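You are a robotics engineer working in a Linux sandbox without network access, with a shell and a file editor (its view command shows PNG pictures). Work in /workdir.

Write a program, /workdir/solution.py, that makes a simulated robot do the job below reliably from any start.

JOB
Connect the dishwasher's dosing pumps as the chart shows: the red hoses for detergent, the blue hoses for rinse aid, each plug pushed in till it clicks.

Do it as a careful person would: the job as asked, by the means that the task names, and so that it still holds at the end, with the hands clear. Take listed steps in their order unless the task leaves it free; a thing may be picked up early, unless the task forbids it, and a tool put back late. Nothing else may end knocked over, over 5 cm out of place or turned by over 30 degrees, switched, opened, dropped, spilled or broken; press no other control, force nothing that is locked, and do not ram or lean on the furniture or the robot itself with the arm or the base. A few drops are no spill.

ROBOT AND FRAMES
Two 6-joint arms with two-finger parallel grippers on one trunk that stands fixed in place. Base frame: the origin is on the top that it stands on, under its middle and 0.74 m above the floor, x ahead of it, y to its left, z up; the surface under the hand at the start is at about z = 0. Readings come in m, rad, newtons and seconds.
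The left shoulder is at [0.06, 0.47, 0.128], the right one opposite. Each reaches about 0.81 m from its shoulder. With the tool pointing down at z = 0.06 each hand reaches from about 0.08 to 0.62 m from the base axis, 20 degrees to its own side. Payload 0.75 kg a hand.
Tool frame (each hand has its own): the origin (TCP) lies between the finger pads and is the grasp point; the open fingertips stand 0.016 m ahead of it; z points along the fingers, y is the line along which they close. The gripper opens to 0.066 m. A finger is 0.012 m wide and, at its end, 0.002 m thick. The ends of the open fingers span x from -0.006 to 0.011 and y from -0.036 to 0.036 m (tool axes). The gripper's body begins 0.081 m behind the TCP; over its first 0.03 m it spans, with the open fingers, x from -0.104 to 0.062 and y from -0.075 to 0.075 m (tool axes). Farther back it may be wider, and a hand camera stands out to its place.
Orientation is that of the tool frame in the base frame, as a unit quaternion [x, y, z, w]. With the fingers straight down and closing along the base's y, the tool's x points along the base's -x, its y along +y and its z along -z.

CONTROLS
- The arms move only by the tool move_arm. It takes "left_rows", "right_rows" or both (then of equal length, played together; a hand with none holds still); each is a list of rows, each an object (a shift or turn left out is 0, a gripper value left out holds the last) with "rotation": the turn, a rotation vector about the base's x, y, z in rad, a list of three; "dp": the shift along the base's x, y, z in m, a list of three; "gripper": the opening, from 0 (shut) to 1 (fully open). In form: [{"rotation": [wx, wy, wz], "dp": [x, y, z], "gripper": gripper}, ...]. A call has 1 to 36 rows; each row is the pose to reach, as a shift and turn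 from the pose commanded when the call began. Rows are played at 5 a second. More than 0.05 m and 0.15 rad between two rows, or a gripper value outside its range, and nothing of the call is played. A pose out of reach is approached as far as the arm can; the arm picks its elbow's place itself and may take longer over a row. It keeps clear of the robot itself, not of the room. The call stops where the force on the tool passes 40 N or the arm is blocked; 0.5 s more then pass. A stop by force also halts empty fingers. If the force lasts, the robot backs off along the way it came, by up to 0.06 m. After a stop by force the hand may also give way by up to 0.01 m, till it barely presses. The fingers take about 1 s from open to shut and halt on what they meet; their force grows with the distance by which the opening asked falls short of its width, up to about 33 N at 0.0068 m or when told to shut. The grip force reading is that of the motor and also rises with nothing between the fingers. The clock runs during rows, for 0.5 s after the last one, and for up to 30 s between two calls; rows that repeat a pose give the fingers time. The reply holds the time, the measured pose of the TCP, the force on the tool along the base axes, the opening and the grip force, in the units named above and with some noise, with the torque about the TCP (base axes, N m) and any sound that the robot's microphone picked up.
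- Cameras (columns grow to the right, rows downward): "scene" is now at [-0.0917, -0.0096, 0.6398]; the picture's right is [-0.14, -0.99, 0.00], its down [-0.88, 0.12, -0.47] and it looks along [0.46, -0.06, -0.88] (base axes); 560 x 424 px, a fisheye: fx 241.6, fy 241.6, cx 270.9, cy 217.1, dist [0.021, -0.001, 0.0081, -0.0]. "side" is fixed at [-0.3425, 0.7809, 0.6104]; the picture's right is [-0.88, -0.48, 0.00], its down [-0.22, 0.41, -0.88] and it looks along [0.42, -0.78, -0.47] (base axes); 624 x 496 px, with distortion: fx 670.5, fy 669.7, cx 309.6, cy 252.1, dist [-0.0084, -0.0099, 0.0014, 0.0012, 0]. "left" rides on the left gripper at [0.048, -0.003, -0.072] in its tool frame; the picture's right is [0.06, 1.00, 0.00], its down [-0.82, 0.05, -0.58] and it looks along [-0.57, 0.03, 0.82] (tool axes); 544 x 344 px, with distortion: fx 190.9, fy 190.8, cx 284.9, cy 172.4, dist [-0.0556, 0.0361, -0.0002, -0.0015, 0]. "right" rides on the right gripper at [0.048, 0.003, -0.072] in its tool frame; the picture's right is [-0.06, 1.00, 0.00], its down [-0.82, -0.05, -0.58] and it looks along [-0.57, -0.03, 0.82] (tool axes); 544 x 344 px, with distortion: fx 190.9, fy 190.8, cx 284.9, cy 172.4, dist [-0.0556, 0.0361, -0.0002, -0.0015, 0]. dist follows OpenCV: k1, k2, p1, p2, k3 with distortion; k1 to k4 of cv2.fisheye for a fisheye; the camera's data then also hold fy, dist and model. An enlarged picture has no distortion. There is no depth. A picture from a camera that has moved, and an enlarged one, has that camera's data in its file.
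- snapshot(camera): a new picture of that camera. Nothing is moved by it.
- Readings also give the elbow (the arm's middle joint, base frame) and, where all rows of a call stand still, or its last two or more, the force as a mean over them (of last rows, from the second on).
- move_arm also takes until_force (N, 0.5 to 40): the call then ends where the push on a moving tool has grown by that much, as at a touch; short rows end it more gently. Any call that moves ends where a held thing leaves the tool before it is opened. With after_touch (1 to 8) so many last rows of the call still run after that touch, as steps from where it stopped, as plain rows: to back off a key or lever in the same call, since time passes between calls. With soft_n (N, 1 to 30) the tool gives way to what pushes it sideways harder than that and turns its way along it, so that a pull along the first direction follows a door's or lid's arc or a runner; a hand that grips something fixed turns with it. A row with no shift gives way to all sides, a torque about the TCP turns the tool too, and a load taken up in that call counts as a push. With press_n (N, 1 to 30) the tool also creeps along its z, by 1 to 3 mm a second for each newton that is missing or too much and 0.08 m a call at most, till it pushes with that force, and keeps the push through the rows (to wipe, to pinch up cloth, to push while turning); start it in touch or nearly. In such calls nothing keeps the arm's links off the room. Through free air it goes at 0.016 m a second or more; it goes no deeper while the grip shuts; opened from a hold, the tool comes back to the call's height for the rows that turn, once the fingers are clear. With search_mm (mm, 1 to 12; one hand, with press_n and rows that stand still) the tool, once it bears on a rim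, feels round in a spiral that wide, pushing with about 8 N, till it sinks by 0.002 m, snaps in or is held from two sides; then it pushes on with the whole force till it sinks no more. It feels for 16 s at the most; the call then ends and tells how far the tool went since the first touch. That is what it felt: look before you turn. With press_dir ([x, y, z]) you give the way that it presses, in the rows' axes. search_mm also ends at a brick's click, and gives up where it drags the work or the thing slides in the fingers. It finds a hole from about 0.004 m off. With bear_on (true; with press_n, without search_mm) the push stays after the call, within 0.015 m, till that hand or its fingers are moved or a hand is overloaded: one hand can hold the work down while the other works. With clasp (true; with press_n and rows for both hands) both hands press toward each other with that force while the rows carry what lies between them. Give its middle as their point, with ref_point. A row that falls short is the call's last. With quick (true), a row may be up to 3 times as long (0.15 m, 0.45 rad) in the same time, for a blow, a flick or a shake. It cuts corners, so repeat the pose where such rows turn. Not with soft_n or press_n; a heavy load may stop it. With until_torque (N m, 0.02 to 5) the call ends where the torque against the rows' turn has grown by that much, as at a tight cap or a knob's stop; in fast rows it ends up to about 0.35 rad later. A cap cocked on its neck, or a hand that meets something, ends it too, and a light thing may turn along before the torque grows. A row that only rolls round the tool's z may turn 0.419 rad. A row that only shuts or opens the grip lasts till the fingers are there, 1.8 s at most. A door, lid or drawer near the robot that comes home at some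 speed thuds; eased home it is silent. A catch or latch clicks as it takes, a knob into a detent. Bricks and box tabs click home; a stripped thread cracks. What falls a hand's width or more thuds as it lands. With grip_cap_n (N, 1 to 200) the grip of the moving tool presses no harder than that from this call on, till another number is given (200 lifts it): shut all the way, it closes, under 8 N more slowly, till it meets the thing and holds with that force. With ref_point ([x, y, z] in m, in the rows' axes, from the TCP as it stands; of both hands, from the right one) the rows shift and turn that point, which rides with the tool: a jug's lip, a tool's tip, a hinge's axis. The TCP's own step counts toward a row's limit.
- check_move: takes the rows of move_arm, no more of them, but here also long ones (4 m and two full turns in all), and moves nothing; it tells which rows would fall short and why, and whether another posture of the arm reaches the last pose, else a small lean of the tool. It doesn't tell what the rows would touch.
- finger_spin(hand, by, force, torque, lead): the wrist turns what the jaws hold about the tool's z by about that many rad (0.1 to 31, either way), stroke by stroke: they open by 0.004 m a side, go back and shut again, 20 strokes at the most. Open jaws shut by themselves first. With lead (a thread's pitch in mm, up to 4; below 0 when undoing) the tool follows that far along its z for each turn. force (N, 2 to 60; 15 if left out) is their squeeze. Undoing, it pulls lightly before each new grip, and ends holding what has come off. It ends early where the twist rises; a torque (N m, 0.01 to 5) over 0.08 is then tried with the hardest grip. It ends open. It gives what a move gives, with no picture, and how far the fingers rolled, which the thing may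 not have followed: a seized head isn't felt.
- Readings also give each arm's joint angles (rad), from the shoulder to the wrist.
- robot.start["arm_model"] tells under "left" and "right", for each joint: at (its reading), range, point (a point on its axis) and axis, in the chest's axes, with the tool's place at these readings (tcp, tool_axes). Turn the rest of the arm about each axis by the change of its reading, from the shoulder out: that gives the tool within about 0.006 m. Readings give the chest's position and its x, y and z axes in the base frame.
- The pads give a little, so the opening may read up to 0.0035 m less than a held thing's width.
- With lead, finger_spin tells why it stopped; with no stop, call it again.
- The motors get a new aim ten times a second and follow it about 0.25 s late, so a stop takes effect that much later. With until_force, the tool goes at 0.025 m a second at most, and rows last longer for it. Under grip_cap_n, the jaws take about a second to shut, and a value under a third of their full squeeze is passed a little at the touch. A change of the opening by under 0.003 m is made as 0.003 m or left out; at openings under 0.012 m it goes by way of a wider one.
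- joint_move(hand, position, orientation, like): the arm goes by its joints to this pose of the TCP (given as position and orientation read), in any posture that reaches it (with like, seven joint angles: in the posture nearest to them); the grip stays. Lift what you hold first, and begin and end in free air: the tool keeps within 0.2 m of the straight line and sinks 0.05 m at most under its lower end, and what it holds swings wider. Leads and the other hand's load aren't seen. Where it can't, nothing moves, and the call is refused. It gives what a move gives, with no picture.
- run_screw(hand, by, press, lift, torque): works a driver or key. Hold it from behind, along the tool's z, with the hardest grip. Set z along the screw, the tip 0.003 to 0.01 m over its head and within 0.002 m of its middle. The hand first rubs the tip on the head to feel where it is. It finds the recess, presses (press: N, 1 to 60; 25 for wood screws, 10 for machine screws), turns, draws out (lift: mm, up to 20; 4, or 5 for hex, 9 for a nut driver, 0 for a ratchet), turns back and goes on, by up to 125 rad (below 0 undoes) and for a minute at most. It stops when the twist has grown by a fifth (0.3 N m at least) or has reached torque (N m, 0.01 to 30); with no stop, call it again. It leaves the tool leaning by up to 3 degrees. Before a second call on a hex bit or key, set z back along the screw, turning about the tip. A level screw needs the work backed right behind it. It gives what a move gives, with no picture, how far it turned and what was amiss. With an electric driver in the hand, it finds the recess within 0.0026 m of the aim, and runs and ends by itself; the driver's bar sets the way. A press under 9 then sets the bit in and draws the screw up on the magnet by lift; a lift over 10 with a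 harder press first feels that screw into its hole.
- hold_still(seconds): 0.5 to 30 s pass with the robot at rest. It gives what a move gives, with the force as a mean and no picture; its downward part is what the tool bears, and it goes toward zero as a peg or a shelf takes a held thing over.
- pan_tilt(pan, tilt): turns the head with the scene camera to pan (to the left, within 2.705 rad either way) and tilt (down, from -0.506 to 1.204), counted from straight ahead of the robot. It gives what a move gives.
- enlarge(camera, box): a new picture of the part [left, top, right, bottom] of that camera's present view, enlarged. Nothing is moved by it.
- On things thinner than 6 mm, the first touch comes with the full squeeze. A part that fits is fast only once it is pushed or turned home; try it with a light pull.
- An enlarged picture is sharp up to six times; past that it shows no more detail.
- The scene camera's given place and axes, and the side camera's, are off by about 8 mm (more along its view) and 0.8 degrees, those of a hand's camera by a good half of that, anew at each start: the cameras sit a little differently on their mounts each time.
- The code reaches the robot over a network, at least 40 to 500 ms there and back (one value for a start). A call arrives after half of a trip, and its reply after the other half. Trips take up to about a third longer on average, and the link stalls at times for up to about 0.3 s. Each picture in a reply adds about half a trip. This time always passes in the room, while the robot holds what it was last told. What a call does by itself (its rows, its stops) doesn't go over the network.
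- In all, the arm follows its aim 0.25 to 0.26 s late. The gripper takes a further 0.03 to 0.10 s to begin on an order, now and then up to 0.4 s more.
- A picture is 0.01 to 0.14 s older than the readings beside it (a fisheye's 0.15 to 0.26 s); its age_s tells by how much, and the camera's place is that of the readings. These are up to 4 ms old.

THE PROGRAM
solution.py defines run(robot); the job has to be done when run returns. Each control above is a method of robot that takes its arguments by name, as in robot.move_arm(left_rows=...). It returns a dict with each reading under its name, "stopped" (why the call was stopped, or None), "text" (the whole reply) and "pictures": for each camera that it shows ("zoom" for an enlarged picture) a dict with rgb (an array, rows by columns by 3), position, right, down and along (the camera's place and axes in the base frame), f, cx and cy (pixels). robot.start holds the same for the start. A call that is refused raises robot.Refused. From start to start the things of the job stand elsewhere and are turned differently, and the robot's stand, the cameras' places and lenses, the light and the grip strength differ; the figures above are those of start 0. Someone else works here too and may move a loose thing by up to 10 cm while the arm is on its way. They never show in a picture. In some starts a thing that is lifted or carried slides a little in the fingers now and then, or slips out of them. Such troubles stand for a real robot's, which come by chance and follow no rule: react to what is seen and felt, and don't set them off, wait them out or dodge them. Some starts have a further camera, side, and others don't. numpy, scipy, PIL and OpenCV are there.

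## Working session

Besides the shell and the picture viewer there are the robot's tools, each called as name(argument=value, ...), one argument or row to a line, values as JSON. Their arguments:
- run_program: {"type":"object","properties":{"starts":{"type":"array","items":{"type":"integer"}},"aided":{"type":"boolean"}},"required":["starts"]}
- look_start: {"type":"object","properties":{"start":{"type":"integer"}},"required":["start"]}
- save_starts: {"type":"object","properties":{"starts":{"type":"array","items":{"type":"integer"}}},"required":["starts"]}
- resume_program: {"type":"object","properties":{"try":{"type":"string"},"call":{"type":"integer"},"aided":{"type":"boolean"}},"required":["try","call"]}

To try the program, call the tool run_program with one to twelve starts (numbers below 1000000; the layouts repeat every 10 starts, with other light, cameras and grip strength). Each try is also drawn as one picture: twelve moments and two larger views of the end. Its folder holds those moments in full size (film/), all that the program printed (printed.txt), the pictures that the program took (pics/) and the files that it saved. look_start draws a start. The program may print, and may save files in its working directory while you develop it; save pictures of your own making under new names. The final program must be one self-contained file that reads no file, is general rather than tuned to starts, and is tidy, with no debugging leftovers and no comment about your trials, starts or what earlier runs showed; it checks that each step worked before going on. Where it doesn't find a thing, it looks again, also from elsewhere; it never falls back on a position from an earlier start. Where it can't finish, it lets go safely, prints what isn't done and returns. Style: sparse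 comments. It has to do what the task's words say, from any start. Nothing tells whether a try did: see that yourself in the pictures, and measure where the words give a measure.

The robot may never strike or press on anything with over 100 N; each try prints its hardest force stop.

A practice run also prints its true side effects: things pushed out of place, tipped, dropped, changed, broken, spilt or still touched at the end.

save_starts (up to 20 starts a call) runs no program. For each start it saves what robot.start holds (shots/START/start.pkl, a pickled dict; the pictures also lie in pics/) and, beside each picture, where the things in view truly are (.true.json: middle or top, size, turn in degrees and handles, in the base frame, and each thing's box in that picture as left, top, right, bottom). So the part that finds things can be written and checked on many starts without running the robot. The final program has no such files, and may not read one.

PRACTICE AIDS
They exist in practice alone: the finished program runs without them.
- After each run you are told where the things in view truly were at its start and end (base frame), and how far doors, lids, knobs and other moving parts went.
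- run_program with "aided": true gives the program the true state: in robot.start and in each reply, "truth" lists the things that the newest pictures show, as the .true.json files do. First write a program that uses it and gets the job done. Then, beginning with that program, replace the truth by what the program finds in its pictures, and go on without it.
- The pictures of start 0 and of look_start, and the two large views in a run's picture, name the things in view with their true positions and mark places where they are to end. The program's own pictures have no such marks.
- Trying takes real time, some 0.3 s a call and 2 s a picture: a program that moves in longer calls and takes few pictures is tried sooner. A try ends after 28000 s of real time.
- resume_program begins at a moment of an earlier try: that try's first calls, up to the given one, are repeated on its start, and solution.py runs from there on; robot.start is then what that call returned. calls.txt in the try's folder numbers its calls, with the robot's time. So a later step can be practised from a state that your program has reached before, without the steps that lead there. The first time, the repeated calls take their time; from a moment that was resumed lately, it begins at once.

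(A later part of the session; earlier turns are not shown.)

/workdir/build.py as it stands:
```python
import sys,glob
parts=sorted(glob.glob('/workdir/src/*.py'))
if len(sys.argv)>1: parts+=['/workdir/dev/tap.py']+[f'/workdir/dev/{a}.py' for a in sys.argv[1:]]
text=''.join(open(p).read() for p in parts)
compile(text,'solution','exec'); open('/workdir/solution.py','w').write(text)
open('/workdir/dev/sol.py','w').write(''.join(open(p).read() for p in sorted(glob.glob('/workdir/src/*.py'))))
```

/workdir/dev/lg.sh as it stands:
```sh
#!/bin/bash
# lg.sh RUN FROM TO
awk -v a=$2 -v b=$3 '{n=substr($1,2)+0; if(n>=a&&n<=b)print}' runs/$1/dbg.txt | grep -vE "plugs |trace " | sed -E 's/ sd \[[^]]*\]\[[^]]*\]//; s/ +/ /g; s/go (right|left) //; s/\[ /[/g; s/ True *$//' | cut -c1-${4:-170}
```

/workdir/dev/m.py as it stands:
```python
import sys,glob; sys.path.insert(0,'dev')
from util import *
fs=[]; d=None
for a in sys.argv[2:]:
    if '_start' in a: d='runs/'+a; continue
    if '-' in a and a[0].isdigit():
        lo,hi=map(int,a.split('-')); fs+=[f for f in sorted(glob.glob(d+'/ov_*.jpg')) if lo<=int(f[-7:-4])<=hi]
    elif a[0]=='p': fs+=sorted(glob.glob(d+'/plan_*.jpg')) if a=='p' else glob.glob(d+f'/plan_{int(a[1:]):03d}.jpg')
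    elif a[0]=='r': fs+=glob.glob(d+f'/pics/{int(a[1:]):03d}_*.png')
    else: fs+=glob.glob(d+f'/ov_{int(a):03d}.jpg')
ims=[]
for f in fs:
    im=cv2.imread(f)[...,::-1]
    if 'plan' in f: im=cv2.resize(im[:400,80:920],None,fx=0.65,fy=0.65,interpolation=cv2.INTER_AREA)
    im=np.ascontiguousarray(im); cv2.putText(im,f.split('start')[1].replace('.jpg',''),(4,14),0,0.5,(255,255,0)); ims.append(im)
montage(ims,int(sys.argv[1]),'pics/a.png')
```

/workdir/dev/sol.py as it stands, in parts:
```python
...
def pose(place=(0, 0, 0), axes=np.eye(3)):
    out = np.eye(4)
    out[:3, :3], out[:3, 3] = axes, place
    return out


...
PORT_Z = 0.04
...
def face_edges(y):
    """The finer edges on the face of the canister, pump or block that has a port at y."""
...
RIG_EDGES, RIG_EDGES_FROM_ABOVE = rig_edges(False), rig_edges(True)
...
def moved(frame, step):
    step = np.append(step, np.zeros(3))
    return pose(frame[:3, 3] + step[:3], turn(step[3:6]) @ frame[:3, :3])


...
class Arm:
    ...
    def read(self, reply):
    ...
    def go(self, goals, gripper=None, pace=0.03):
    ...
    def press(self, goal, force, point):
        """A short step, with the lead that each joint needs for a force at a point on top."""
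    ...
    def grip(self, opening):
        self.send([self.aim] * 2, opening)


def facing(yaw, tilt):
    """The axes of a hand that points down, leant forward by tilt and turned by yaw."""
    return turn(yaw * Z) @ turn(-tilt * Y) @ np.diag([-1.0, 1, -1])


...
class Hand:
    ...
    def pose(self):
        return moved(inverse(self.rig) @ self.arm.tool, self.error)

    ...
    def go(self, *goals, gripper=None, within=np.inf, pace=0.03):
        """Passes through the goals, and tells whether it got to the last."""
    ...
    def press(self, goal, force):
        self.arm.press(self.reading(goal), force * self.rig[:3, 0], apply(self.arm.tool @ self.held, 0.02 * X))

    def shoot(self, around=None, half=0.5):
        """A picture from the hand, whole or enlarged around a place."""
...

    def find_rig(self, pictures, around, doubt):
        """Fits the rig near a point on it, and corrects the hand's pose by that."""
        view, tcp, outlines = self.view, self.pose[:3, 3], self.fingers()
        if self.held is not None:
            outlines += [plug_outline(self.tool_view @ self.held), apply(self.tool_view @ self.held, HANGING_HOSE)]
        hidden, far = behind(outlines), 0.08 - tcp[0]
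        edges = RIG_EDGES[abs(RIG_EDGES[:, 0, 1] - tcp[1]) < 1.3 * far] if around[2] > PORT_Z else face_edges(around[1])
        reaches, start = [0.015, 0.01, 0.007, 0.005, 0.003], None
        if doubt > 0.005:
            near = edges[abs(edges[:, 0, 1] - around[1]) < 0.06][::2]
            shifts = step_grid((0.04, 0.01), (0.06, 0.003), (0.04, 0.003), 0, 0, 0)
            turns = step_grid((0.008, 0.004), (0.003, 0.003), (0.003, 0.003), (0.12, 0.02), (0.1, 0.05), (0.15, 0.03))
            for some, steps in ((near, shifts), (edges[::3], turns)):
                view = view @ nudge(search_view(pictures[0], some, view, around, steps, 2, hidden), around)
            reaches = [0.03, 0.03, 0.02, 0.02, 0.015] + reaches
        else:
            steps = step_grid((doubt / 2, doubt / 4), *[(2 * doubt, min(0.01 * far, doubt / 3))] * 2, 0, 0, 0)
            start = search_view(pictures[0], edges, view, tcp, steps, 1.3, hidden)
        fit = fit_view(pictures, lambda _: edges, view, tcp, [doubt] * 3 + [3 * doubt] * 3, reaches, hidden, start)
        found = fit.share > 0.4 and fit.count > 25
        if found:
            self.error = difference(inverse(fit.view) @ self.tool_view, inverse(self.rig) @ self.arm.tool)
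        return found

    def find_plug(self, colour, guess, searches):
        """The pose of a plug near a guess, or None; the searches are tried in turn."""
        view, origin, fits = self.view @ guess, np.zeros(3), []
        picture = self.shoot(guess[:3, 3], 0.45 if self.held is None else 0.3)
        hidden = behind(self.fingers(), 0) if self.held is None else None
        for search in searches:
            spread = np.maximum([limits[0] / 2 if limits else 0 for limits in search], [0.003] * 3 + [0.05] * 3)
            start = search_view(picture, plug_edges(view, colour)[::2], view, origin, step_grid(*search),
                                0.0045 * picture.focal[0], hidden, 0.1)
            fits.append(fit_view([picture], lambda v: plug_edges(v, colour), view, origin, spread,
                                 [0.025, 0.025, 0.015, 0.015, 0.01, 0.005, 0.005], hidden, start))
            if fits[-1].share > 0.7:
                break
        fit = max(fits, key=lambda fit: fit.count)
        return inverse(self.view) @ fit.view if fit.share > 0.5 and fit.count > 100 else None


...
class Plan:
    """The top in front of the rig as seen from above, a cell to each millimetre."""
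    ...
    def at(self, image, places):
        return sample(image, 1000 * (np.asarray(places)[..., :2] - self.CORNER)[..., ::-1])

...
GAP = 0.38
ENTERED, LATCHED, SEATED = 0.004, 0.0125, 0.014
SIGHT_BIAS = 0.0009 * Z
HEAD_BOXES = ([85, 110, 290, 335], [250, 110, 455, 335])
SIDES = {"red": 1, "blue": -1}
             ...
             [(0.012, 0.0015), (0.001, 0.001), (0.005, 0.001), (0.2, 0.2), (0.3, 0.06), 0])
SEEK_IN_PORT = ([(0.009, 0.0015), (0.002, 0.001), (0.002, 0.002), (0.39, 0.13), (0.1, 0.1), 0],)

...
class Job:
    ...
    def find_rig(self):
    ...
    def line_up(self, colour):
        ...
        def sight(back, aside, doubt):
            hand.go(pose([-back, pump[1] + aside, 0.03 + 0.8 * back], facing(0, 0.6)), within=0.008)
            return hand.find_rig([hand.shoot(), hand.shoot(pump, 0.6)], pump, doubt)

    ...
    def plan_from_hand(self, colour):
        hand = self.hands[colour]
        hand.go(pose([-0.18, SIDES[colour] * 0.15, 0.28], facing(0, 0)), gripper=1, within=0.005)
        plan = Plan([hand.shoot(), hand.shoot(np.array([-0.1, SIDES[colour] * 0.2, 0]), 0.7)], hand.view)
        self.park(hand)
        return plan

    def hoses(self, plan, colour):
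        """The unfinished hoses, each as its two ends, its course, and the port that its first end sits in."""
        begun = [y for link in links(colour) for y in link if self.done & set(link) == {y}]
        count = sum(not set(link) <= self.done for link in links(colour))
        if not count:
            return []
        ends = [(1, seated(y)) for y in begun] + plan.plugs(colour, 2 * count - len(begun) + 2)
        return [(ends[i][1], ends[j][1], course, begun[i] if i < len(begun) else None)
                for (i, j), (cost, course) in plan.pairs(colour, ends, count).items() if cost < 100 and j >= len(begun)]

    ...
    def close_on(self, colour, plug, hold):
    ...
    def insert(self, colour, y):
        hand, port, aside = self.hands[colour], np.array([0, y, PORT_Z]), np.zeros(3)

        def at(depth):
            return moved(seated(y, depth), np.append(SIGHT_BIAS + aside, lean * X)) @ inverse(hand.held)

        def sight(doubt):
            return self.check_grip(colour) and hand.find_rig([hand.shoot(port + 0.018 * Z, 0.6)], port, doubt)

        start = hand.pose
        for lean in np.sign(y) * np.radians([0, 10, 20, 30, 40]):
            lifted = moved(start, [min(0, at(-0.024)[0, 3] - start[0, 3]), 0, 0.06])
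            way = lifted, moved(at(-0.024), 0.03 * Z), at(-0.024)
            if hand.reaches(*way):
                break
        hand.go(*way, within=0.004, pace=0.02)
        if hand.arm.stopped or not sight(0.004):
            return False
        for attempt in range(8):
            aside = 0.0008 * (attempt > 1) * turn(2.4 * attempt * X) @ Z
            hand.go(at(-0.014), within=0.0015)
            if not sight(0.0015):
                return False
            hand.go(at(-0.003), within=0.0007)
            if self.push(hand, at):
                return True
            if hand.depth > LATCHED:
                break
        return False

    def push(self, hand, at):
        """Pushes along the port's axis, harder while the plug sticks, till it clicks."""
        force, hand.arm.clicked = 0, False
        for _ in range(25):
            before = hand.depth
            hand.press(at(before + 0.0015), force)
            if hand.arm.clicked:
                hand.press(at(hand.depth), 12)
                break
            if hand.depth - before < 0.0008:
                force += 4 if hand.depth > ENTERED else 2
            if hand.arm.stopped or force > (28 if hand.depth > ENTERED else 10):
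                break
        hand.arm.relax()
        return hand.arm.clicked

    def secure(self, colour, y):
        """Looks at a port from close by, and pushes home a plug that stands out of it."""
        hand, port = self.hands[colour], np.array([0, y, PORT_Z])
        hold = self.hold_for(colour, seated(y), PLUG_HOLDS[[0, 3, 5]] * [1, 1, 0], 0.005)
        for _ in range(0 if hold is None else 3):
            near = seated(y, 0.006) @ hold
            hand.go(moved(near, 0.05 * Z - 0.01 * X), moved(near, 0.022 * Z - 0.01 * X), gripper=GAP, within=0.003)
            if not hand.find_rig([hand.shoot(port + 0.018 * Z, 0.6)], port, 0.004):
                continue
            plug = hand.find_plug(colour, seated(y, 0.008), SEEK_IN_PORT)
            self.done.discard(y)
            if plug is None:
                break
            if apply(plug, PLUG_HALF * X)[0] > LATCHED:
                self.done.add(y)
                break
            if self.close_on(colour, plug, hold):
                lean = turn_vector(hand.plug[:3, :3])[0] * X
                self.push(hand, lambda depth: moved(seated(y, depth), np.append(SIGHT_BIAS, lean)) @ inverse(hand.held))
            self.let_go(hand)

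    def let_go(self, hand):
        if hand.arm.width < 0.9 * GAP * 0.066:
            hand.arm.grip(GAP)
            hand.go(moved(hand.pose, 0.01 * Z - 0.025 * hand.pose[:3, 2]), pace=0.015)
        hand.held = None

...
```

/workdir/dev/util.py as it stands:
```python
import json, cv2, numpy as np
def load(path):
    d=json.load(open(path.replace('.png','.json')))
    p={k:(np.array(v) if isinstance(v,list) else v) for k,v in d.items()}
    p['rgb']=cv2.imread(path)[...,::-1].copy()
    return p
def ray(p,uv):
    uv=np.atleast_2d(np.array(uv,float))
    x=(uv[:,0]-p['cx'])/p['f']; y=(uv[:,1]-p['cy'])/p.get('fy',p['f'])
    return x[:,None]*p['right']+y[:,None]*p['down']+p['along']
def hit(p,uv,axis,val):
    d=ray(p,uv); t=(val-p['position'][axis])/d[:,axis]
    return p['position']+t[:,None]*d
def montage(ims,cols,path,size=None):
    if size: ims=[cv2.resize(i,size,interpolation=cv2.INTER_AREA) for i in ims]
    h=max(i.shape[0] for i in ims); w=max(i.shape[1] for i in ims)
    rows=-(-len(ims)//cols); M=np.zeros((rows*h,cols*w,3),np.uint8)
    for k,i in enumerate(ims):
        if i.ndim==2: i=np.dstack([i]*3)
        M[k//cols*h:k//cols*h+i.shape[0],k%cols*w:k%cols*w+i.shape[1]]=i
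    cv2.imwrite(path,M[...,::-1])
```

View /workdir/pics/a.png

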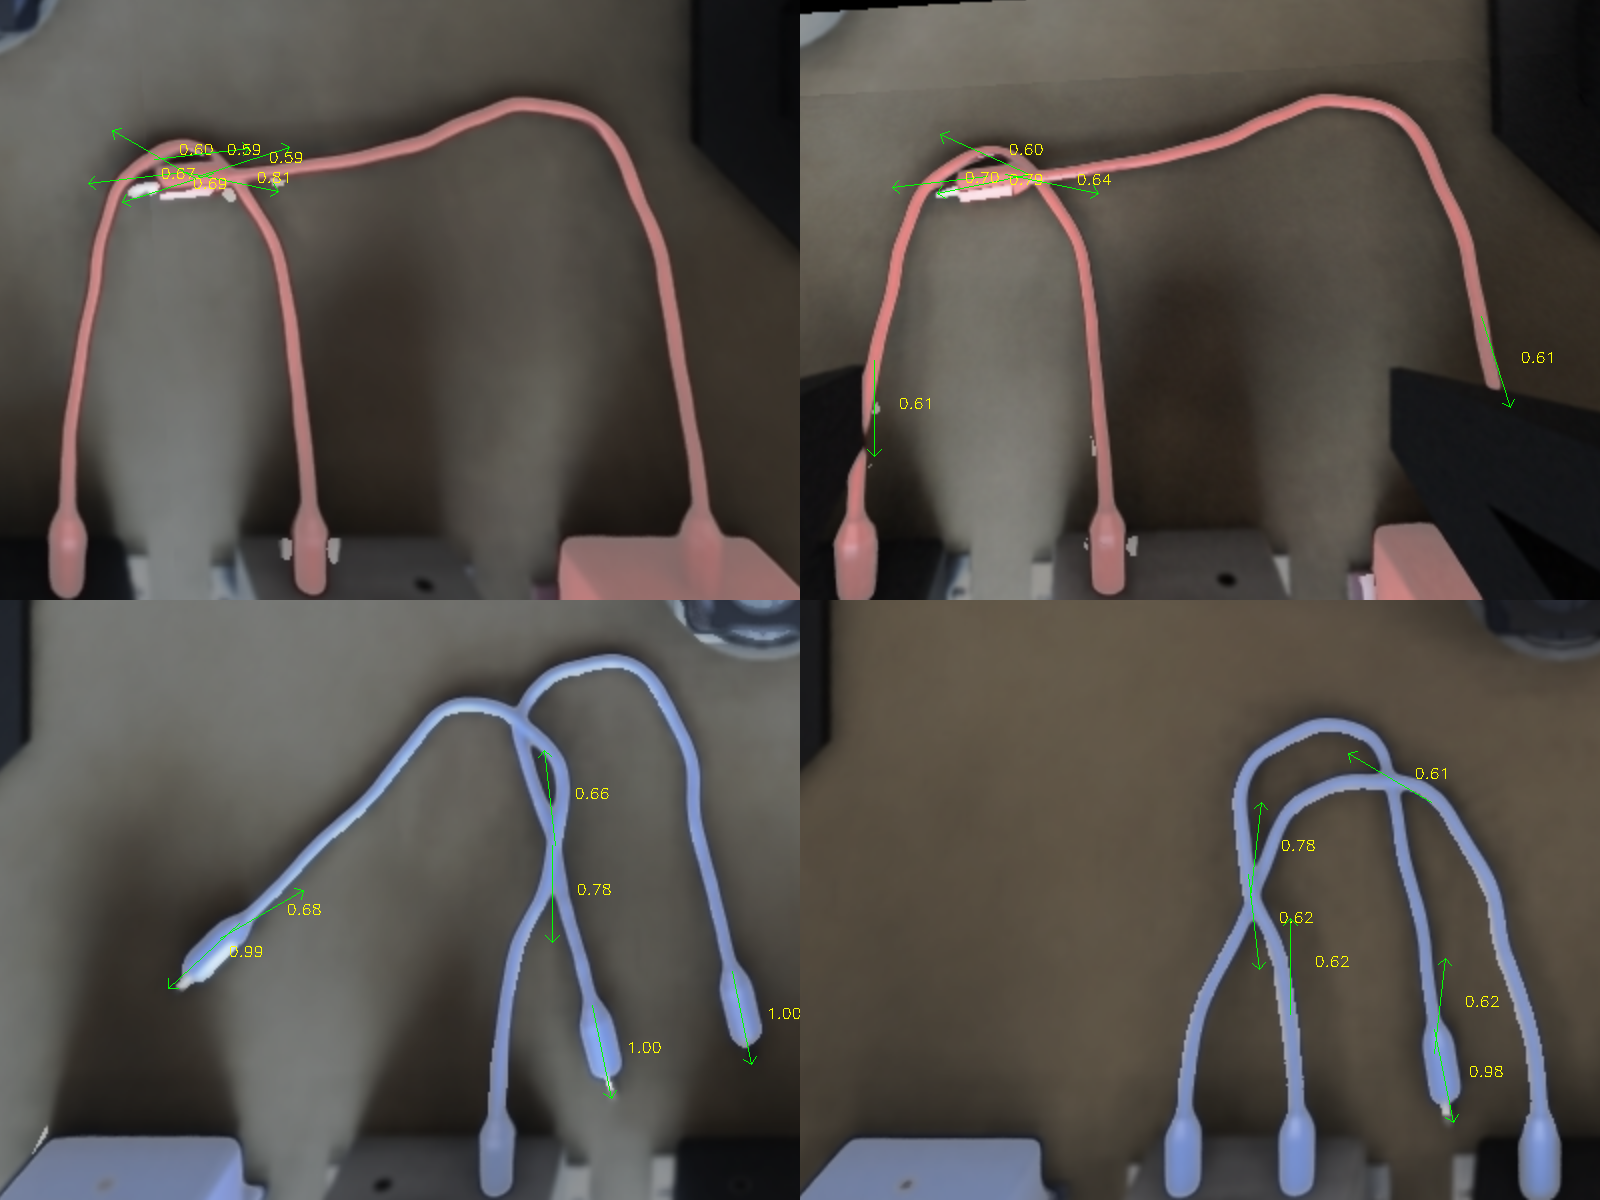

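```bash
cd /workdir && python3 - <<'EOF'
p='src/d_hand.py'; s=open(p).read()
s=s.replace('''    def find_rig(self, pictures, around, doubt):
        """Fits the rig near a point on it, and corrects the hand's pose by that."""''','''    def find_rig(self, pictures, edges, around, doubt):
        """Fits the rig's edges near a point on it, and corrects the hand's pose by that."""''')
s=s.replace("edges = RIG_EDGES[abs(RIG_EDGES[:, 0, 1] - tcp[1]) < 1.3 * far] if around[2] > PORT_Z else face_edges(around[1])","edges = edges[abs(edges[:, 0, 1] - tcp[1]) < 1.3 * far]")
s=s.replace('''    def find_plug(self''','''    def find_port(self, y, doubt):
        port = np.array([0, y, PORT_Z])
        return self.find_rig([self.shoot(port + 0.018 * Z, 0.6)], face_edges(y), port, doubt)

    def find_plug(self''')
open(p,'w').write(s)
p='src/f_job.py'; s=open(p).read()
s=s.replace("hand.find_rig([hand.shoot(), hand.shoot(pump, 0.6)], pump, doubt)","hand.find_rig([hand.shoot(), hand.shoot(pump, 0.6)], RIG_EDGES, pump, doubt)")
s=s.replace("hand.find_rig([hand.shoot(port + 0.018 * Z, 0.6)], port, doubt)","hand.find_port(y, doubt)")
s=s.replace("hand.find_rig([hand.shoot(port + 0.018 * Z, 0.6)], port, 0.004)","hand.find_port(y, 0.004)")
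s=s.replace("hand, port, aside = self.hands[colour], np.array([0, y, PORT_Z]), np.zeros(3)","hand, aside = self.hands[colour], np.zeros(3)")
s=s.replace("hand, port = self.hands[colour], np.array([0, y, PORT_Z])\n        hold","hand = self.hands[colour]\n        hold")
s=s.replace("SIGHT_BIAS = 0.0009 * Z","SIGHT_BIAS = 0.0004 * Z")
s=s.replace("2 * count - len(begun) + 2","2 * count - len(begun) + 3")
s=s.replace("moved(near, 0.022 * Z - 0.01 * X), gripper=GAP, within=0.003)","moved(near, 0.022 * Z - 0.01 * X), gripper=1, within=0.003)")
s=s.replace('''            if self.close_on(colour, plug, hold):
                lean''','''            hand.arm.grip(GAP)
            if self.close_on(colour, plug, hold):
                lean''')
s=s.replace("SEEK_IN_PORT = ([(0.009, 0.0015), (0.002, 0.001), (0.002, 0.002), (0.39, 0.13), (0.1, 0.1), 0],)","SEEK_IN_PORT = ([(0.009, 0.0015), (0.004, 0.001), (0.002, 0.002), (0.39, 0.13), (0.1, 0.1), 0],)")
s=s.replace('''                hand.press(at(hand.depth), 12)
                break''','''                hand.press(at(hand.depth + 0.0005), max(force, 16))
                break''')
s=s.replace('''        hand.go(pose([-0.18, SIDES[colour] * 0.15, 0.28], facing(0, 0)), gripper=1, within=0.005)
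        plan = Plan([hand.shoot(), hand.shoot(np.array([-0.1, SIDES[colour] * 0.2, 0]), 0.7)], hand.view)''','''        hand.go(pose([-0.16, SIDES[colour] * 0.18, 0.34], facing(0, 0)), gripper=0, within=0.005)
        closer = [hand.shoot(np.array([-0.13, SIDES[colour] * y, 0]), 0.5) for y in (0.06, 0.3)]
        plan = Plan([hand.shoot()] + closer, hand.view)''')
open(p,'w').write(s)
EOF
python3 build.py dbg; cp dev/sol.py dev/sol024.py
```

```text
(no output)
```

run_program(
  starts=[1,2,3,4,7,8,9,5],
  aided=true,
)

```text
start 1: the program ran to its end; ended at 666 s after 537 calls; force stops 1, the hardest at 40 N; side effects: none; picture: runs/024_start1/film.png
truly, at the start (base frame, m): red hose middle [0.086, 0.285, 0.004]; red hose plug middle [0.184, 0.352, 0.007], turned -73.0 degrees; red hose plug middle [0.205, 0.283, 0.007], turned -73.0 degrees; red hose middle [0.084, 0.116, 0.004]; red hose plug middle [0.197, 0.154, 0.007], turned -89.0 degrees; red hose plug middle [0.198, 0.082, 0.007], turned -89.0 degrees; blue hose middle [0.129, -0.284, 0.004]; blue hose plug middle [0.242, -0.247, 0.007], turned -90.0 degrees; blue hose plug middle [0.243, -0.319, 0.007], turned -90.0 degrees; blue hose middle [0.09, -0.118, 0.004]; blue hose plug middle [0.171, -0.031, 0.007], turned -60.0 degrees; blue hose plug middle [0.207, -0.094, 0.007], turned -60.0 degrees
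truly, at the end (base frame, m): red hose middle [0.182, 0.369, 0.024]; red hose plug middle [0.272, 0.313, 0.04], turned -131.0 degrees; red hose plug middle [0.29, 0.35, 0.04], turned -90.0 degrees; red hose middle [0.179, 0.108, 0.022]; red hose plug middle [0.29, 0.165, 0.04], turned -90.0 degrees; red hose plug middle [0.29, 0.05, 0.04], turned -90.0 degrees; blue hose middle [0.184, -0.217, 0.024]; blue hose plug middle [0.29, -0.125, 0.04], turned -90.0 degrees; blue hose plug middle [0.29, -0.31, 0.04], turned -91.0 degrees; blue hose middle [0.183, -0.094, 0.021]; blue hose plug middle [0.29, -0.01, 0.04], turned -90.0 degrees; blue hose plug middle [0.29, -0.179, 0.04], turned -91.0 degrees
Not done: no plug is home in red IN
|28:0.145+|70:0.03+|114:-0.03+|155:-0.199+|195:~0.33jj NOINS|265:0.33+|307:-0.145+|345:-0.33+|385: HANDPLAN|390:. s0.199!......|437: HANDPLAN|442:. s0.199!......|488: HANDPLAN|493:. s0.199!......

start 2: the program ran to its end; ended at 615 s after 513 calls; force stops 1, the hardest at 40 N; side effects: none; picture: runs/024_start2/film.png
truly, at the start (base frame, m): red hose middle [-0.013, 0.224, 0.004]; red hose plug middle [0.091, 0.282, 0.007], turned -79.0 degrees; red hose plug middle [0.106, 0.211, 0.007], turned -79.0 degrees; red hose middle [0.041, 0.108, 0.004]; red hose plug middle [0.16, 0.104, 0.007], turned -110.0 degrees; red hose plug middle [0.135, 0.036, 0.007], turned -110.0 degrees; blue hose middle [0.056, -0.276, 0.004]; blue hose plug middle [0.159, -0.218, 0.007], turned -78.0 degrees; blue hose plug middle [0.174, -0.288, 0.007], turned -78.0 degrees; blue hose middle [0.112, -0.107, 0.004]; blue hose plug middle [0.216, -0.049, 0.007], turned -79.0 degrees; blue hose plug middle [0.23, -0.119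, 0.007], turned -79.0 degrees
truly, at the end (base frame, m): red hose middle [0.18, 0.285, 0.022]; red hose plug middle [0.29, 0.35, 0.039], turned -91.0 degrees; red hose plug middle [0.29, 0.219, 0.04], turned -90.0 degrees; red hose middle [0.179, 0.108, 0.022]; red hose plug middle [0.29, 0.165, 0.04], turned -90.0 degrees; red hose plug middle [0.29, 0.05, 0.04], turned -90.0 degrees; blue hose middle [0.184, -0.217, 0.026]; blue hose plug middle [0.29, -0.125, 0.04], turned -90.0 degrees; blue hose plug middle [0.29, -0.31, 0.04], turned -90.0 degrees; blue hose middle [0.184, -0.095, 0.021]; blue hose plug middle [0.29, -0.01, 0.04], turned -90.0 degrees; blue hose plug middle [0.29, -0.179, 0.04], turned -90.0 degrees
All eight plugs are clicked in as the chart shows.
|28:-0.03+|73:-0.199+|116:-0.145+|153:-0.33+|197:0.33+|243:0.199+|286:0.03+|331:0.145+|372:j s0.33!.......|441: HANDPLAN|447:........

start 3: the program ran to its end; ended at 469 s after 408 calls; force stops 0; side effects: none; picture: runs/024_start3/film.png
truly, at the start (base frame, m): red hose middle [0.049, 0.284, 0.004]; red hose plug middle [0.168, 0.278, 0.007], turned -110.0 degrees; red hose plug middle [0.143, 0.21, 0.007], turned -110.0 degrees; red hose middle [0.097, 0.172, 0.004]; red hose plug middle [0.215, 0.162, 0.007], turned -113.0 degrees; red hose plug middle [0.187, 0.095, 0.007], turned -113.0 degrees; blue hose middle [0.046, -0.292, 0.004]; blue hose plug middle [0.159, -0.255, 0.007], turned -90.0 degrees; blue hose plug middle [0.159, -0.327, 0.007], turned -90.0 degrees; blue hose middle [0.135, -0.101, 0.004]; blue hose plug middle [0.252, -0.126, 0.007], turned -120.0 degrees; blue hose plug middle [0.216, -0.188, 0.007], turned -120.0 degrees
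truly, at the end (base frame, m): red hose middle [0.18, 0.283, 0.022]; red hose plug middle [0.29, 0.35, 0.04], turned -89.0 degrees; red hose plug middle [0.29, 0.219, 0.04], turned -90.0 degrees; red hose middle [0.179, 0.108, 0.022]; red hose plug middle [0.29, 0.165, 0.04], turned -90.0 degrees; red hose plug middle [0.29, 0.05, 0.04], turned -90.0 degrees; blue hose middle [0.184, -0.216, 0.025]; blue hose plug middle [0.29, -0.125, 0.04], turned -90.0 degrees; blue hose plug middle [0.29, -0.31, 0.04], turned -91.0 degrees; blue hose middle [0.183, -0.094, 0.021]; blue hose plug middle [0.29, -0.01, 0.04], turned -90.0 degrees; blue hose plug middle [0.29, -0.179, 0.04], turned -91.0 degrees
All eight plugs are clicked in as the chart shows.
|28:0.03+|71:0.145+|111:0.199+|153:0.33+|201:-0.199+|242:-0.03+|283:-0.145+|322:-0.33+|359:........

start 4: the program ran to its end; ended at 601 s after 486 calls; force stops 0; side effects: none; picture: runs/024_start4/film.png
truly, at the start (base frame, m): red hose middle [0.005, 0.281, 0.004]; red hose plug middle [0.124, 0.274, 0.007], turned -111.0 degrees; red hose plug middle [0.098, 0.207, 0.007], turned -111.0 degrees; red hose middle [0.1, 0.099, 0.004]; red hose plug middle [0.214, 0.067, 0.007], turned -123.0 degrees; red hose plug middle [0.175, 0.007, 0.007], turned -123.0 degrees; blue hose middle [0.059, -0.285, 0.004]; blue hose plug middle [0.173, -0.253, 0.007], turned -92.0 degrees; blue hose plug middle [0.171, -0.324, 0.007], turned -92.0 degrees; blue hose middle [0.136, -0.059, 0.004]; blue hose plug middle [0.254, -0.045, 0.007], turned -101.0 degrees; blue hose plug middle [0.24, -0.116, 0.007], turned -101.0 degrees
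truly, at the end (base frame, m): red hose middle [0.18, 0.284, 0.022]; red hose plug middle [0.29, 0.35, 0.04], turned -89.0 degrees; red hose plug middle [0.29, 0.219, 0.04], turned -90.0 degrees; red hose middle [0.179, 0.108, 0.022]; red hose plug middle [0.29, 0.165, 0.04], turned -90.0 degrees; red hose plug middle [0.29, 0.05, 0.04], turned -90.0 degrees; blue hose middle [0.184, -0.217, 0.026]; blue hose plug middle [0.29, -0.125, 0.04], turned -90.0 degrees; blue hose plug middle [0.29, -0.31, 0.04], turned -90.0 degrees; blue hose middle [0.183, -0.094, 0.021]; blue hose plug middle [0.29, -0.01, 0.04], turned -90.0 degrees; blue hose plug middle [0.29, -0.179, 0.04], turned -91.0 degrees
All eight plugs are clicked in as the chart shows.
|28:-0.03+|70:-0.199+|115:~0.33 NOINS s0.33!|140:0.199+|186:0.33+|231:0.03+|272:0.145mm+|343:-0.145m+|402:-0.33+|438:........

start 7: the program ran to its end; ended at 649 s after 463 calls; force stops 0; side effects: none; picture: runs/024_start7/film.png
truly, at the start (base frame, m): red hose middle [0.124, 0.293, 0.004]; red hose plug middle [0.208, 0.377, 0.007], turned -62.0 degrees; red hose plug middle [0.241, 0.313, 0.007], turned -62.0 degrees; red hose middle [0.151, 0.112, 0.004]; red hose plug middle [0.269, 0.118, 0.007], turned -105.0 degrees; red hose plug middle [0.251, 0.049, 0.007], turned -105.0 degrees; blue hose middle [0.06, -0.273, 0.004]; blue hose plug middle [0.175, -0.241, 0.007], turned -92.0 degrees; blue hose plug middle [0.172, -0.313, 0.007], turned -92.0 degrees; blue hose middle [0.112, -0.095, 0.004]; blue hose plug middle [0.23, -0.102, 0.007], turned -111.0 degrees; blue hose plug middle [0.204, -0.169, 0.007], turned -111.0 degrees
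truly, at the end (base frame, m): red hose middle [0.18, 0.285, 0.023]; red hose plug middle [0.29, 0.35, 0.04], turned -89.0 degrees; red hose plug middle [0.29, 0.219, 0.04], turned -90.0 degrees; red hose middle [0.179, 0.108, 0.023]; red hose plug middle [0.29, 0.165, 0.04], turned -89.0 degrees; red hose plug middle [0.29, 0.05, 0.04], turned -90.0 degrees; blue hose middle [0.184, -0.217, 0.024]; blue hose plug middle [0.29, -0.125, 0.04], turned -90.0 degrees; blue hose plug middle [0.29, -0.31, 0.039], turned -91.0 degrees; blue hose middle [0.183, -0.094, 0.021]; blue hose plug middle [0.29, -0.01, 0.04], turned -90.0 degrees; blue hose plug middle [0.29, -0.179, 0.04], turned -91.0 degrees
All eight plugs are clicked in as the chart shows.
|28:0.03+|73:0.145m+|131:-0.199+|172:-0.03+|216:-0.145+|256:-0.33j+|322:~0.33+|369:0.199+|412:........

start 8: the program ran to its end; ended at 698 s after 582 calls; force stops 4, the hardest at 53 N; side effects: none; picture: runs/024_start8/film.png
truly, at the start (base frame, m): red hose middle [0.137, 0.248, 0.004]; red hose plug middle [0.221, 0.333, 0.007], turned -62.0 degrees; red hose plug middle [0.254, 0.27, 0.007], turned -62.0 degrees; red hose middle [0.153, 0.115, 0.004]; red hose plug middle [0.257, 0.172, 0.007], turned -79.0 degrees; red hose plug middle [0.271, 0.101, 0.007], turned -79.0 degrees; blue hose middle [0.098, -0.283, 0.004]; blue hose plug middle [0.216, -0.272, 0.007], turned -102.0 degrees; blue hose plug middle [0.201, -0.342, 0.007], turned -102.0 degrees; blue hose middle [0.075, -0.117, 0.004]; blue hose plug middle [0.183, -0.068, 0.007], turned -83.0 degrees; blue hose plug middle [0.191, -0.14, 0.007], turned -83.0 degrees
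truly, at the end (base frame, m): red hose middle [0.18, 0.282, 0.021]; red hose plug middle [0.29, 0.35, 0.039], turned -90.0 degrees; red hose plug middle [0.29, 0.219, 0.04], turned -91.0 degrees; red hose middle [0.179, 0.108, 0.021]; red hose plug middle [0.29, 0.165, 0.04], turned -90.0 degrees; red hose plug middle [0.29, 0.05, 0.04], turned -91.0 degrees; blue hose middle [0.184, -0.217, 0.025]; blue hose plug middle [0.29, -0.125, 0.04], turned -90.0 degrees; blue hose plug middle [0.29, -0.31, 0.04], turned -90.0 degrees; blue hose middle [0.184, -0.094, 0.021]; blue hose plug middle [0.29, -0.01, 0.04], turned -90.0 degrees; blue hose plug middle [0.29, -0.179, 0.04], turned -91.0 degrees
All eight plugs are clicked in as the chart shows.
|28:-0.199+|72:-0.03+|115:0.33+|157:0.199+|198:0.145+|239:0.03+|284:-0.145+|328:-0.33+|372: s0.33!.......|422:draw0.33|428:~draw0.33|440:draw0.33|446:draw0.33|452:draw0.33|463:0.33j+|532:........

start 9: the program ran to its end; ended at 548 s after 437 calls; force stops 0; side effects: none; picture: runs/024_start9/film.png
truly, at the start (base frame, m): red hose middle [-0.023, 0.198, 0.004]; red hose plug middle [0.067, 0.284, 0.007], turned -62.0 degrees; red hose plug middle [0.095, 0.202, 0.008], turned -66.0 degrees; red hose middle [0.117, 0.205, 0.004]; red hose plug middle [0.236, 0.208, 0.007], turned -106.0 degrees; red hose plug middle [0.216, 0.139, 0.007], turned -106.0 degrees; blue hose middle [0.075, -0.23, 0.004]; blue hose plug middle [0.187, -0.19, 0.007], turned -88.0 degrees; blue hose plug middle [0.189, -0.262, 0.007], turned -88.0 degrees; blue hose middle [0.135, -0.072, 0.004]; blue hose plug middle [0.236, -0.009, 0.007], turned -76.0 degrees; blue hose plug middle [0.254, -0.079, 0.007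], turned -76.0 degrees
truly, at the end (base frame, m): red hose middle [0.18, 0.284, 0.022]; red hose plug middle [0.29, 0.35, 0.04], turned -90.0 degrees; red hose plug middle [0.29, 0.219, 0.04], turned -90.0 degrees; red hose middle [0.179, 0.107, 0.022]; red hose plug middle [0.29, 0.165, 0.04], turned -90.0 degrees; red hose plug middle [0.29, 0.05, 0.04], turned -90.0 degrees; blue hose middle [0.185, -0.217, 0.021]; blue hose plug middle [0.29, -0.125, 0.04], turned -89.0 degrees; blue hose plug middle [0.29, -0.31, 0.04], turned -91.0 degrees; blue hose middle [0.183, -0.095, 0.025]; blue hose plug middle [0.29, -0.01, 0.04], turned -90.0 degrees; blue hose plug middle [0.29, -0.179, 0.04], turned -90.0 degrees
All eight plugs are clicked in as the chart shows.
|28:-0.145+|68:-0.33+|110:-0.199+|156:-0.03+|197:0.03m+|254:0.145+|295:0.33+|335:draw0.199|347:0.199+|390:........

start 5: the program ran to its end; ended at 675 s after 577 calls; force stops 1, the hardest at 40 N; side effects: none; picture: runs/024_start5/film.png
truly, at the start (base frame, m): red hose middle [0.128, 0.206, 0.004]; red hose plug middle [0.225, 0.274, 0.007], turned -73.0 degrees; red hose plug middle [0.247, 0.205, 0.007], turned -73.0 degrees; red hose middle [0.143, 0.081, 0.004]; red hose plug middle [0.26, 0.105, 0.007], turned -96.0 degrees; red hose plug middle [0.252, 0.033, 0.007], turned -96.0 degrees; blue hose middle [0.053, -0.204, 0.006]; blue hose plug middle [0.158, -0.24, 0.01], turned 84.0 degrees; blue hose plug middle [0.143, -0.26, 0.01], turned 42.0 degrees; blue hose middle [0.141, -0.073, 0.004]; blue hose plug middle [0.249, -0.016, 0.007], turned -77.0 degrees; blue hose plug middle [0.254, -0.084, 0.007], turned -76.0 degrees
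truly, at the end (base frame, m): red hose middle [0.18, 0.284, 0.023]; red hose plug middle [0.29, 0.35, 0.04], turned -89.0 degrees; red hose plug middle [0.29, 0.219, 0.04], turned -90.0 degrees; red hose middle [0.179, 0.108, 0.022]; red hose plug middle [0.29, 0.165, 0.04], turned -90.0 degrees; red hose plug middle [0.29, 0.05, 0.04], turned -90.0 degrees; blue hose middle [0.154, -0.135, 0.035]; blue hose plug middle [0.29, -0.125, 0.04], turned 90.0 degrees; blue hose plug middle [0.196, -0.231, 0.008], turned -139.0 degrees; blue hose middle [0.183, -0.093, 0.021]; blue hose plug middle [0.29, -0.01, 0.04], turned -89.0 degrees; blue hose plug middle [0.29, -0.179, 0.04], turned -91.0 degrees
Not done: no plug is home in blue OUTLET
|28:0.199+|70:0.33+|114:0.03+|155:0.145+|200:-0.03+|245:-0.199+|285:draw-0.145|295:-0.145+|339: HANDPLAN|344:.... s-0.33!j...|420: HANDPLAN|427:.... s-0.33!...|477: HANDPLAN|483:j.... s-0.33!j...
```

```bash
cd /workdir && python3 dev/m.py 3 024_start1 p195 p265 p307 p385 p390 024_start5 p285 p295 p339 p344 && dev/lg.sh 024_start1 195 266 200
```

```text
[195] TASKS [(0.17, 0.0, 'r', '[-114. 333.]', 0.33), (0.33, 0.0, 'b', '[-57. -267.]', -0.145), (0.47, 0.0, 'r', '[-93. 264.]', 0.199), (0.52, 0.0, 'b', '[-55. -340.]', -0.33)]
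[196] reaches False [-123.2 330. 19.2][- hort: row 4, 5 (row 4: the arm would meet the robot's body; short by 0.018 m and 0.0 rad; no clear posture reaches the last pose
[197] reaches False [-122.1 330.4 19.3][- hort: row 4, 5 (row 4: the arm would meet the robot's body; short by 0.014 m and 0.0 rad; no clear posture reaches the last pose
[198] reaches False [-125.3 329.3 18.9][- hort: row 4, 5 (row 4: the arm would meet the robot's body; short by 0.025 m and 0.0 rad; no clear posture reaches the last pose
[199] reaches False [-121.7 327.3 21.1][- hort: row 5 (row 5: the arm would meet the robot's body; short by 0.005 m and 0.0 rad; no clear posture reaches the last pose fr
[200] reaches False [-121. 327.3 21.1][- hort: row 5 (row 5: the arm would meet the robot's body; short by 0.003 m and 0.0 rad; no clear posture reaches the last pose fr
[201] reaches True [-119.7 326.3 21.8][- 
[201] HOLD [20.1 -29.9 15. ]
[202] [-119.7 326.3 51.8] miss [-0.6 1.8 0.3] F [0.9 -2.4 7.2]
[203] plug [-108.7 332.8 6.5][-1. 3.3 17.1]truth [0.184, 0.352, 0.007] 17.0 90 (share 0.93 n 309)
[204] [-113.7 326.5 27.3] miss [0.1 -1.1 0.6] F [-1.5 -2.8 6.4]
[205] plug [-107.3 333.6 6.9][-1.4 3.1 16.7]truth [0.184, 0.352, 0.007] 17.0 90 (share 0.90 n 271)
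[206] [-112.3 327.5 21.7] miss [-0.8 0.1 0.4] F [-0.5 -2.8 7.7]
[208] plug [-106.5 336.6 6.7][3.3 4.2 34. ]truth [0.185, 0.355, 0.008] 34.0 90 (share 0.69 n 238)
[208] grip True 0.0143 [-10.2 0.6 -3.5] [-11.2 -2.7 -2.5] 0.69
[208] PICK True [-114. 333. 7.4][0. 0. 18.] 0.33
[209] reaches True [-59. 327.2 54.3][1. 
[210] [-59. 327.2 54.3] miss [0.3 1.5 -1.6] F [-0.9 -0.1 7.6] True tip [-23.9 1.7 -1.5]
[211] plug [-47.5 331.7 37.6][2.3 0.4 2.1]truth [0.245, 0.351, 0.037] 2.0 91 (share 0.59 n 203)
[211] grip True 0.0141 [-10.6 0.4 -3. ] [-8.6 -2.8 -0.9] 0.59
[212] rig True [2.4 13.6 1.9 -37.9 26.6 112.9] (share 0.86 n 90) tip [-29.7 2.3 -2.3]
[213] [-49.4 327.7 54.8] miss [0.4 0.3 -0.8] F [3.5 -13.2 -4.6] True tip [-13.6 0.6 -0.5]
[214] plug [-37.5 330.4 39.5][0.8 0. -0.2]truth [0.262, 0.35, 0.037] 0.0 91 (share 0.59 n 202)
[214] grip True 0.0141 [-10.5 0.4 -3.1] [-8.5 -2.8 -0.8] 0.59
[215] rig True [2.4 13.7 1. -37.9 27.7 114.1] (share 0.78 n 85) tip [-13.3 0.6 -2. ]
[217] [-38.3 327.8 54.8] miss [-0. 0.2 0.2] F [-3.6 9.6 -1.1] True tip [-3.1 0. 0.5]
[218] press 0 [-1.5 0.3 0. ] T[-2. -0. -2.] 0 1 E[0.5 0.2 2.1] [-6.8 8.1 2. ] 
[219] press 0 [0.2 0.6 0.4] T[0. -0. -2.] 0 1 E[0.2 0.4 2.5] [-7.6 8.9 1.8] 
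[220] press 0 [1. 0.5 -0.1] T[1. -0. -2.] 0 1 E[0. 0.3 2. ] [-10.2 8.7 4.2] 
[221] press 2 [3.5 -0.1 0.7] T[3. -0. -1.] 0 3 E[0.5 -0.3 1.7] [-7.4 4.2 4.2] 
[222] press 2 [4.6 0.1 0.8] T[4. -0. -1.] 0 3 E[0.6 -0.1 1.7] [-9.3 1. 8.2] 
[223] press 2 [4.7 0.2 -0.8] T[4. -0. -2.] -1 5 E[0.7 0.1 1.3] [-12.7 9.8 2. ] 
[224] press 6 [5.2 0.2 -0.7] T[5. -0. -2.] -1 5 E[0.2 0.1 1.4] [-10.8 2.7 -8.5] 
[225] press 10 [7.5 -0.4 0.7] T[7. -0. -1.] 0 3 E[0.5 -0.5 1.7] [-8.8 1.4 -7.1] 
[226] press 10 [8.5 -0. 0.1] T[8. -0. -1.] 0 3 E[0.5 -0.1 1.2] [-17.6 9.1 5.5] 
[227] press 10 [8.9 0.2 -0.2] T[8. -0. -1.] 0 4 E[0.9 -0.1 0.9] [-25.1 4.2 8.9] 
[228] press 14 [8.9 0.2 -0.2] T[8. -0. -1.] 0 4 E[0.9 -0.1 0.9] [-15.3 -4.2 0.5] 
[229] press 18 [9.2 0.3 -0. ] T[8. -0. -1.] -1 4 E[1.2 0.1 1.1] [-23.4 -3.9 -0.1] 
[230] press 22 [9.4 0.5 -0.4] T[8. -0. -1.] -1 4 E[1.4 0.2 0.7] [-29.6 4.7 3.3] 
[231] press 26 [9.5 0.6 -0.3] T[9. -0. -1.] -1 4 E[0.5 0.2 0.8] [-28.2 0.9 -0.1] 
[232] PUSH False
[234] [-49.3 327.8 54.8] miss [-0.3 1.2 -0.3] F [4.2 -3.5 -10.8] True tip [-14.3 1.3 0.2]
[235] plug [-39. 331.3 40.3][7.8 -2.8 -0.3]truth [0.26, 0.351, 0.039] -1.0 94 (share 0.65 n 202)
[235] grip True 0.0137 [-10.2 -0.1 -3.3] [-1.2 -5.7 -0.7] 0.65
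[236] rig True [2.3 13.5 0.9 -37.1 29.1 116.6] (share 0.74 n 77) tip [-15.2 0.9 1.4]
[240] [-37.1 329.6 54.7] miss [-0.7 0.5 -0.2] F [2.4 -4.8 1.1] True tip [-3.8 0.5 0. ]
[241] press 0 [-1.1 -0.3 1.3] T[-2. -1. -2.] 0 1 E[0.9 0.8 3.2] [-4.3 2.9 -0.3] 
[242] press 0 [0.7 0.3 1.4] T[0. -0. -1.] 0 1 E[0.7 0.3 2.3] [-9.8 6.2 2.5] 
[243] press 0 [2. 0.8 1.4] T[1. -0. -1.] 0 1 E[1. 0.9 2.3] [-11.3 7. 3.2] 
[244] press 0 [2.3 0.8 1.4] T[1. -0. -1.] 0 1 E[1.3 0.8 2.4] [-19.2 9.2 4.4] 
[245] press 2 [2.4 0.5 0.4] T[1. -0. -2.] 0 3 E[1.4 0.4 2.5] [-20.6 10.4 4.7] 
[246] press 4 [4.1 0.4 1. ] T[3. -0. -1.] -1 3 E[1.1 0.4 2.1] [-11.1 9.5 -3.2] 
[247] press 4 [5.5 0.4 0.7] T[4. -0. -1.] -1 3 E[1.5 0.4 1.8] [-16.5 7.8 -0.3] 
[248] press 4 [7.4 0.2 1.1] T[6. -0. -1.] -1 3 E[1.4 0.2 2.2] [-13.1 7.2 -0.7] 
[249] press 4 [8.4 0.4 0.9] T[7. -0. -1.] 0 3 E[1.4 0.3 2. ] [-18.4 4.7 4.4] 
[250] press 4 [8.5 0.3 0.9] T[8. -0. -1.] 0 3 E[0.5 0.2 2. ] [-19.1 12.9 2.5] 
[251] press 8 [8.9 0.4 0.9] T[8. -0. -1.] 0 3 E[0.9 0.1 2. ] [-24.4 7.6 6.1] 
[252] press 12 [9.5 0.6 0.7] T[8. -0. -1.] 0 3 E[1.5 0.3 1.8] [-30.1 10.3 6.6] 
[253] press 16 [9.6 0.6 0.6] T[8. -0. -1.] 0 4 E[1.6 0.2 1.7] [-30. 7.3 7.4] 
[254] press 20 [10.3 0.2 0.4] T[9. -0. -1.] 0 4 E[1.3 -0.2 1.5] [-0.8 -1.1 2.3] stopped in row 3 (left hand): the force on the tool passed its limit at 40 N (the readings are from after the stop); the
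[255] PUSH False
[256] [-48.1 330.4 54.8] miss [0. 1.1 -0.4] F [10.3 -9. -5.2] True tip [-14. 2. 0.1]
[257] plug [-38.6 331.9 40. ][1.8 -2.9 0.2]truth [0.261, 0.351, 0.038] -1.0 94 (share 0.64 n 201)
[257] grip False 0.0137 [-9.8 -0.1 -3.4] [-0. -8.7 -0.2] 0.64
[257] INSERT False
[257] SPOT [-60. 211.9 0. ]
[258] [-68.8 211.7 31.7] miss [1.2 -0.4 -0.2] F [1.7 -2.2 8.5] True tip [-34.8 12.4 -22.6]
[259] [-68.8 211.7 23.7] miss [0.8 -2. 2.3] F [2.2 -2.5 10.4] True tip [-35.2 10.6 -28.1]
[260] [-68.8 211.7 23.7] miss [0.3 -1.1 1.8] F [3.8 -0.9 11.5] True tip [-35.7 11.6 -28.6]
[262] [-80.5 210.4 57.8] miss [-1.8 4.8 -7. ] F [1.2 0. -11.3] True tip [-49.6 16.7 -3.7]
[263] [-96.4 444.3 300. ] miss [0.6 -3.9 5.1] F [0.7 -3. -9.2]
[265] TASKS [(0.16, 0.08, 'r', '[-65. 248.]', 0.33), (0.33, 0.0, 'b', '[-57. -267.]', -0.145), (0.16, 0.15, 'r', '[-56. 219.]', 0.199), (0.52, 0.0, 'b', '[-55. -340.]', -0.33)]
[266] reaches True [-72.2 241.5 19.2][-52. 
[266] HOLD [0. -35. 0.]
```

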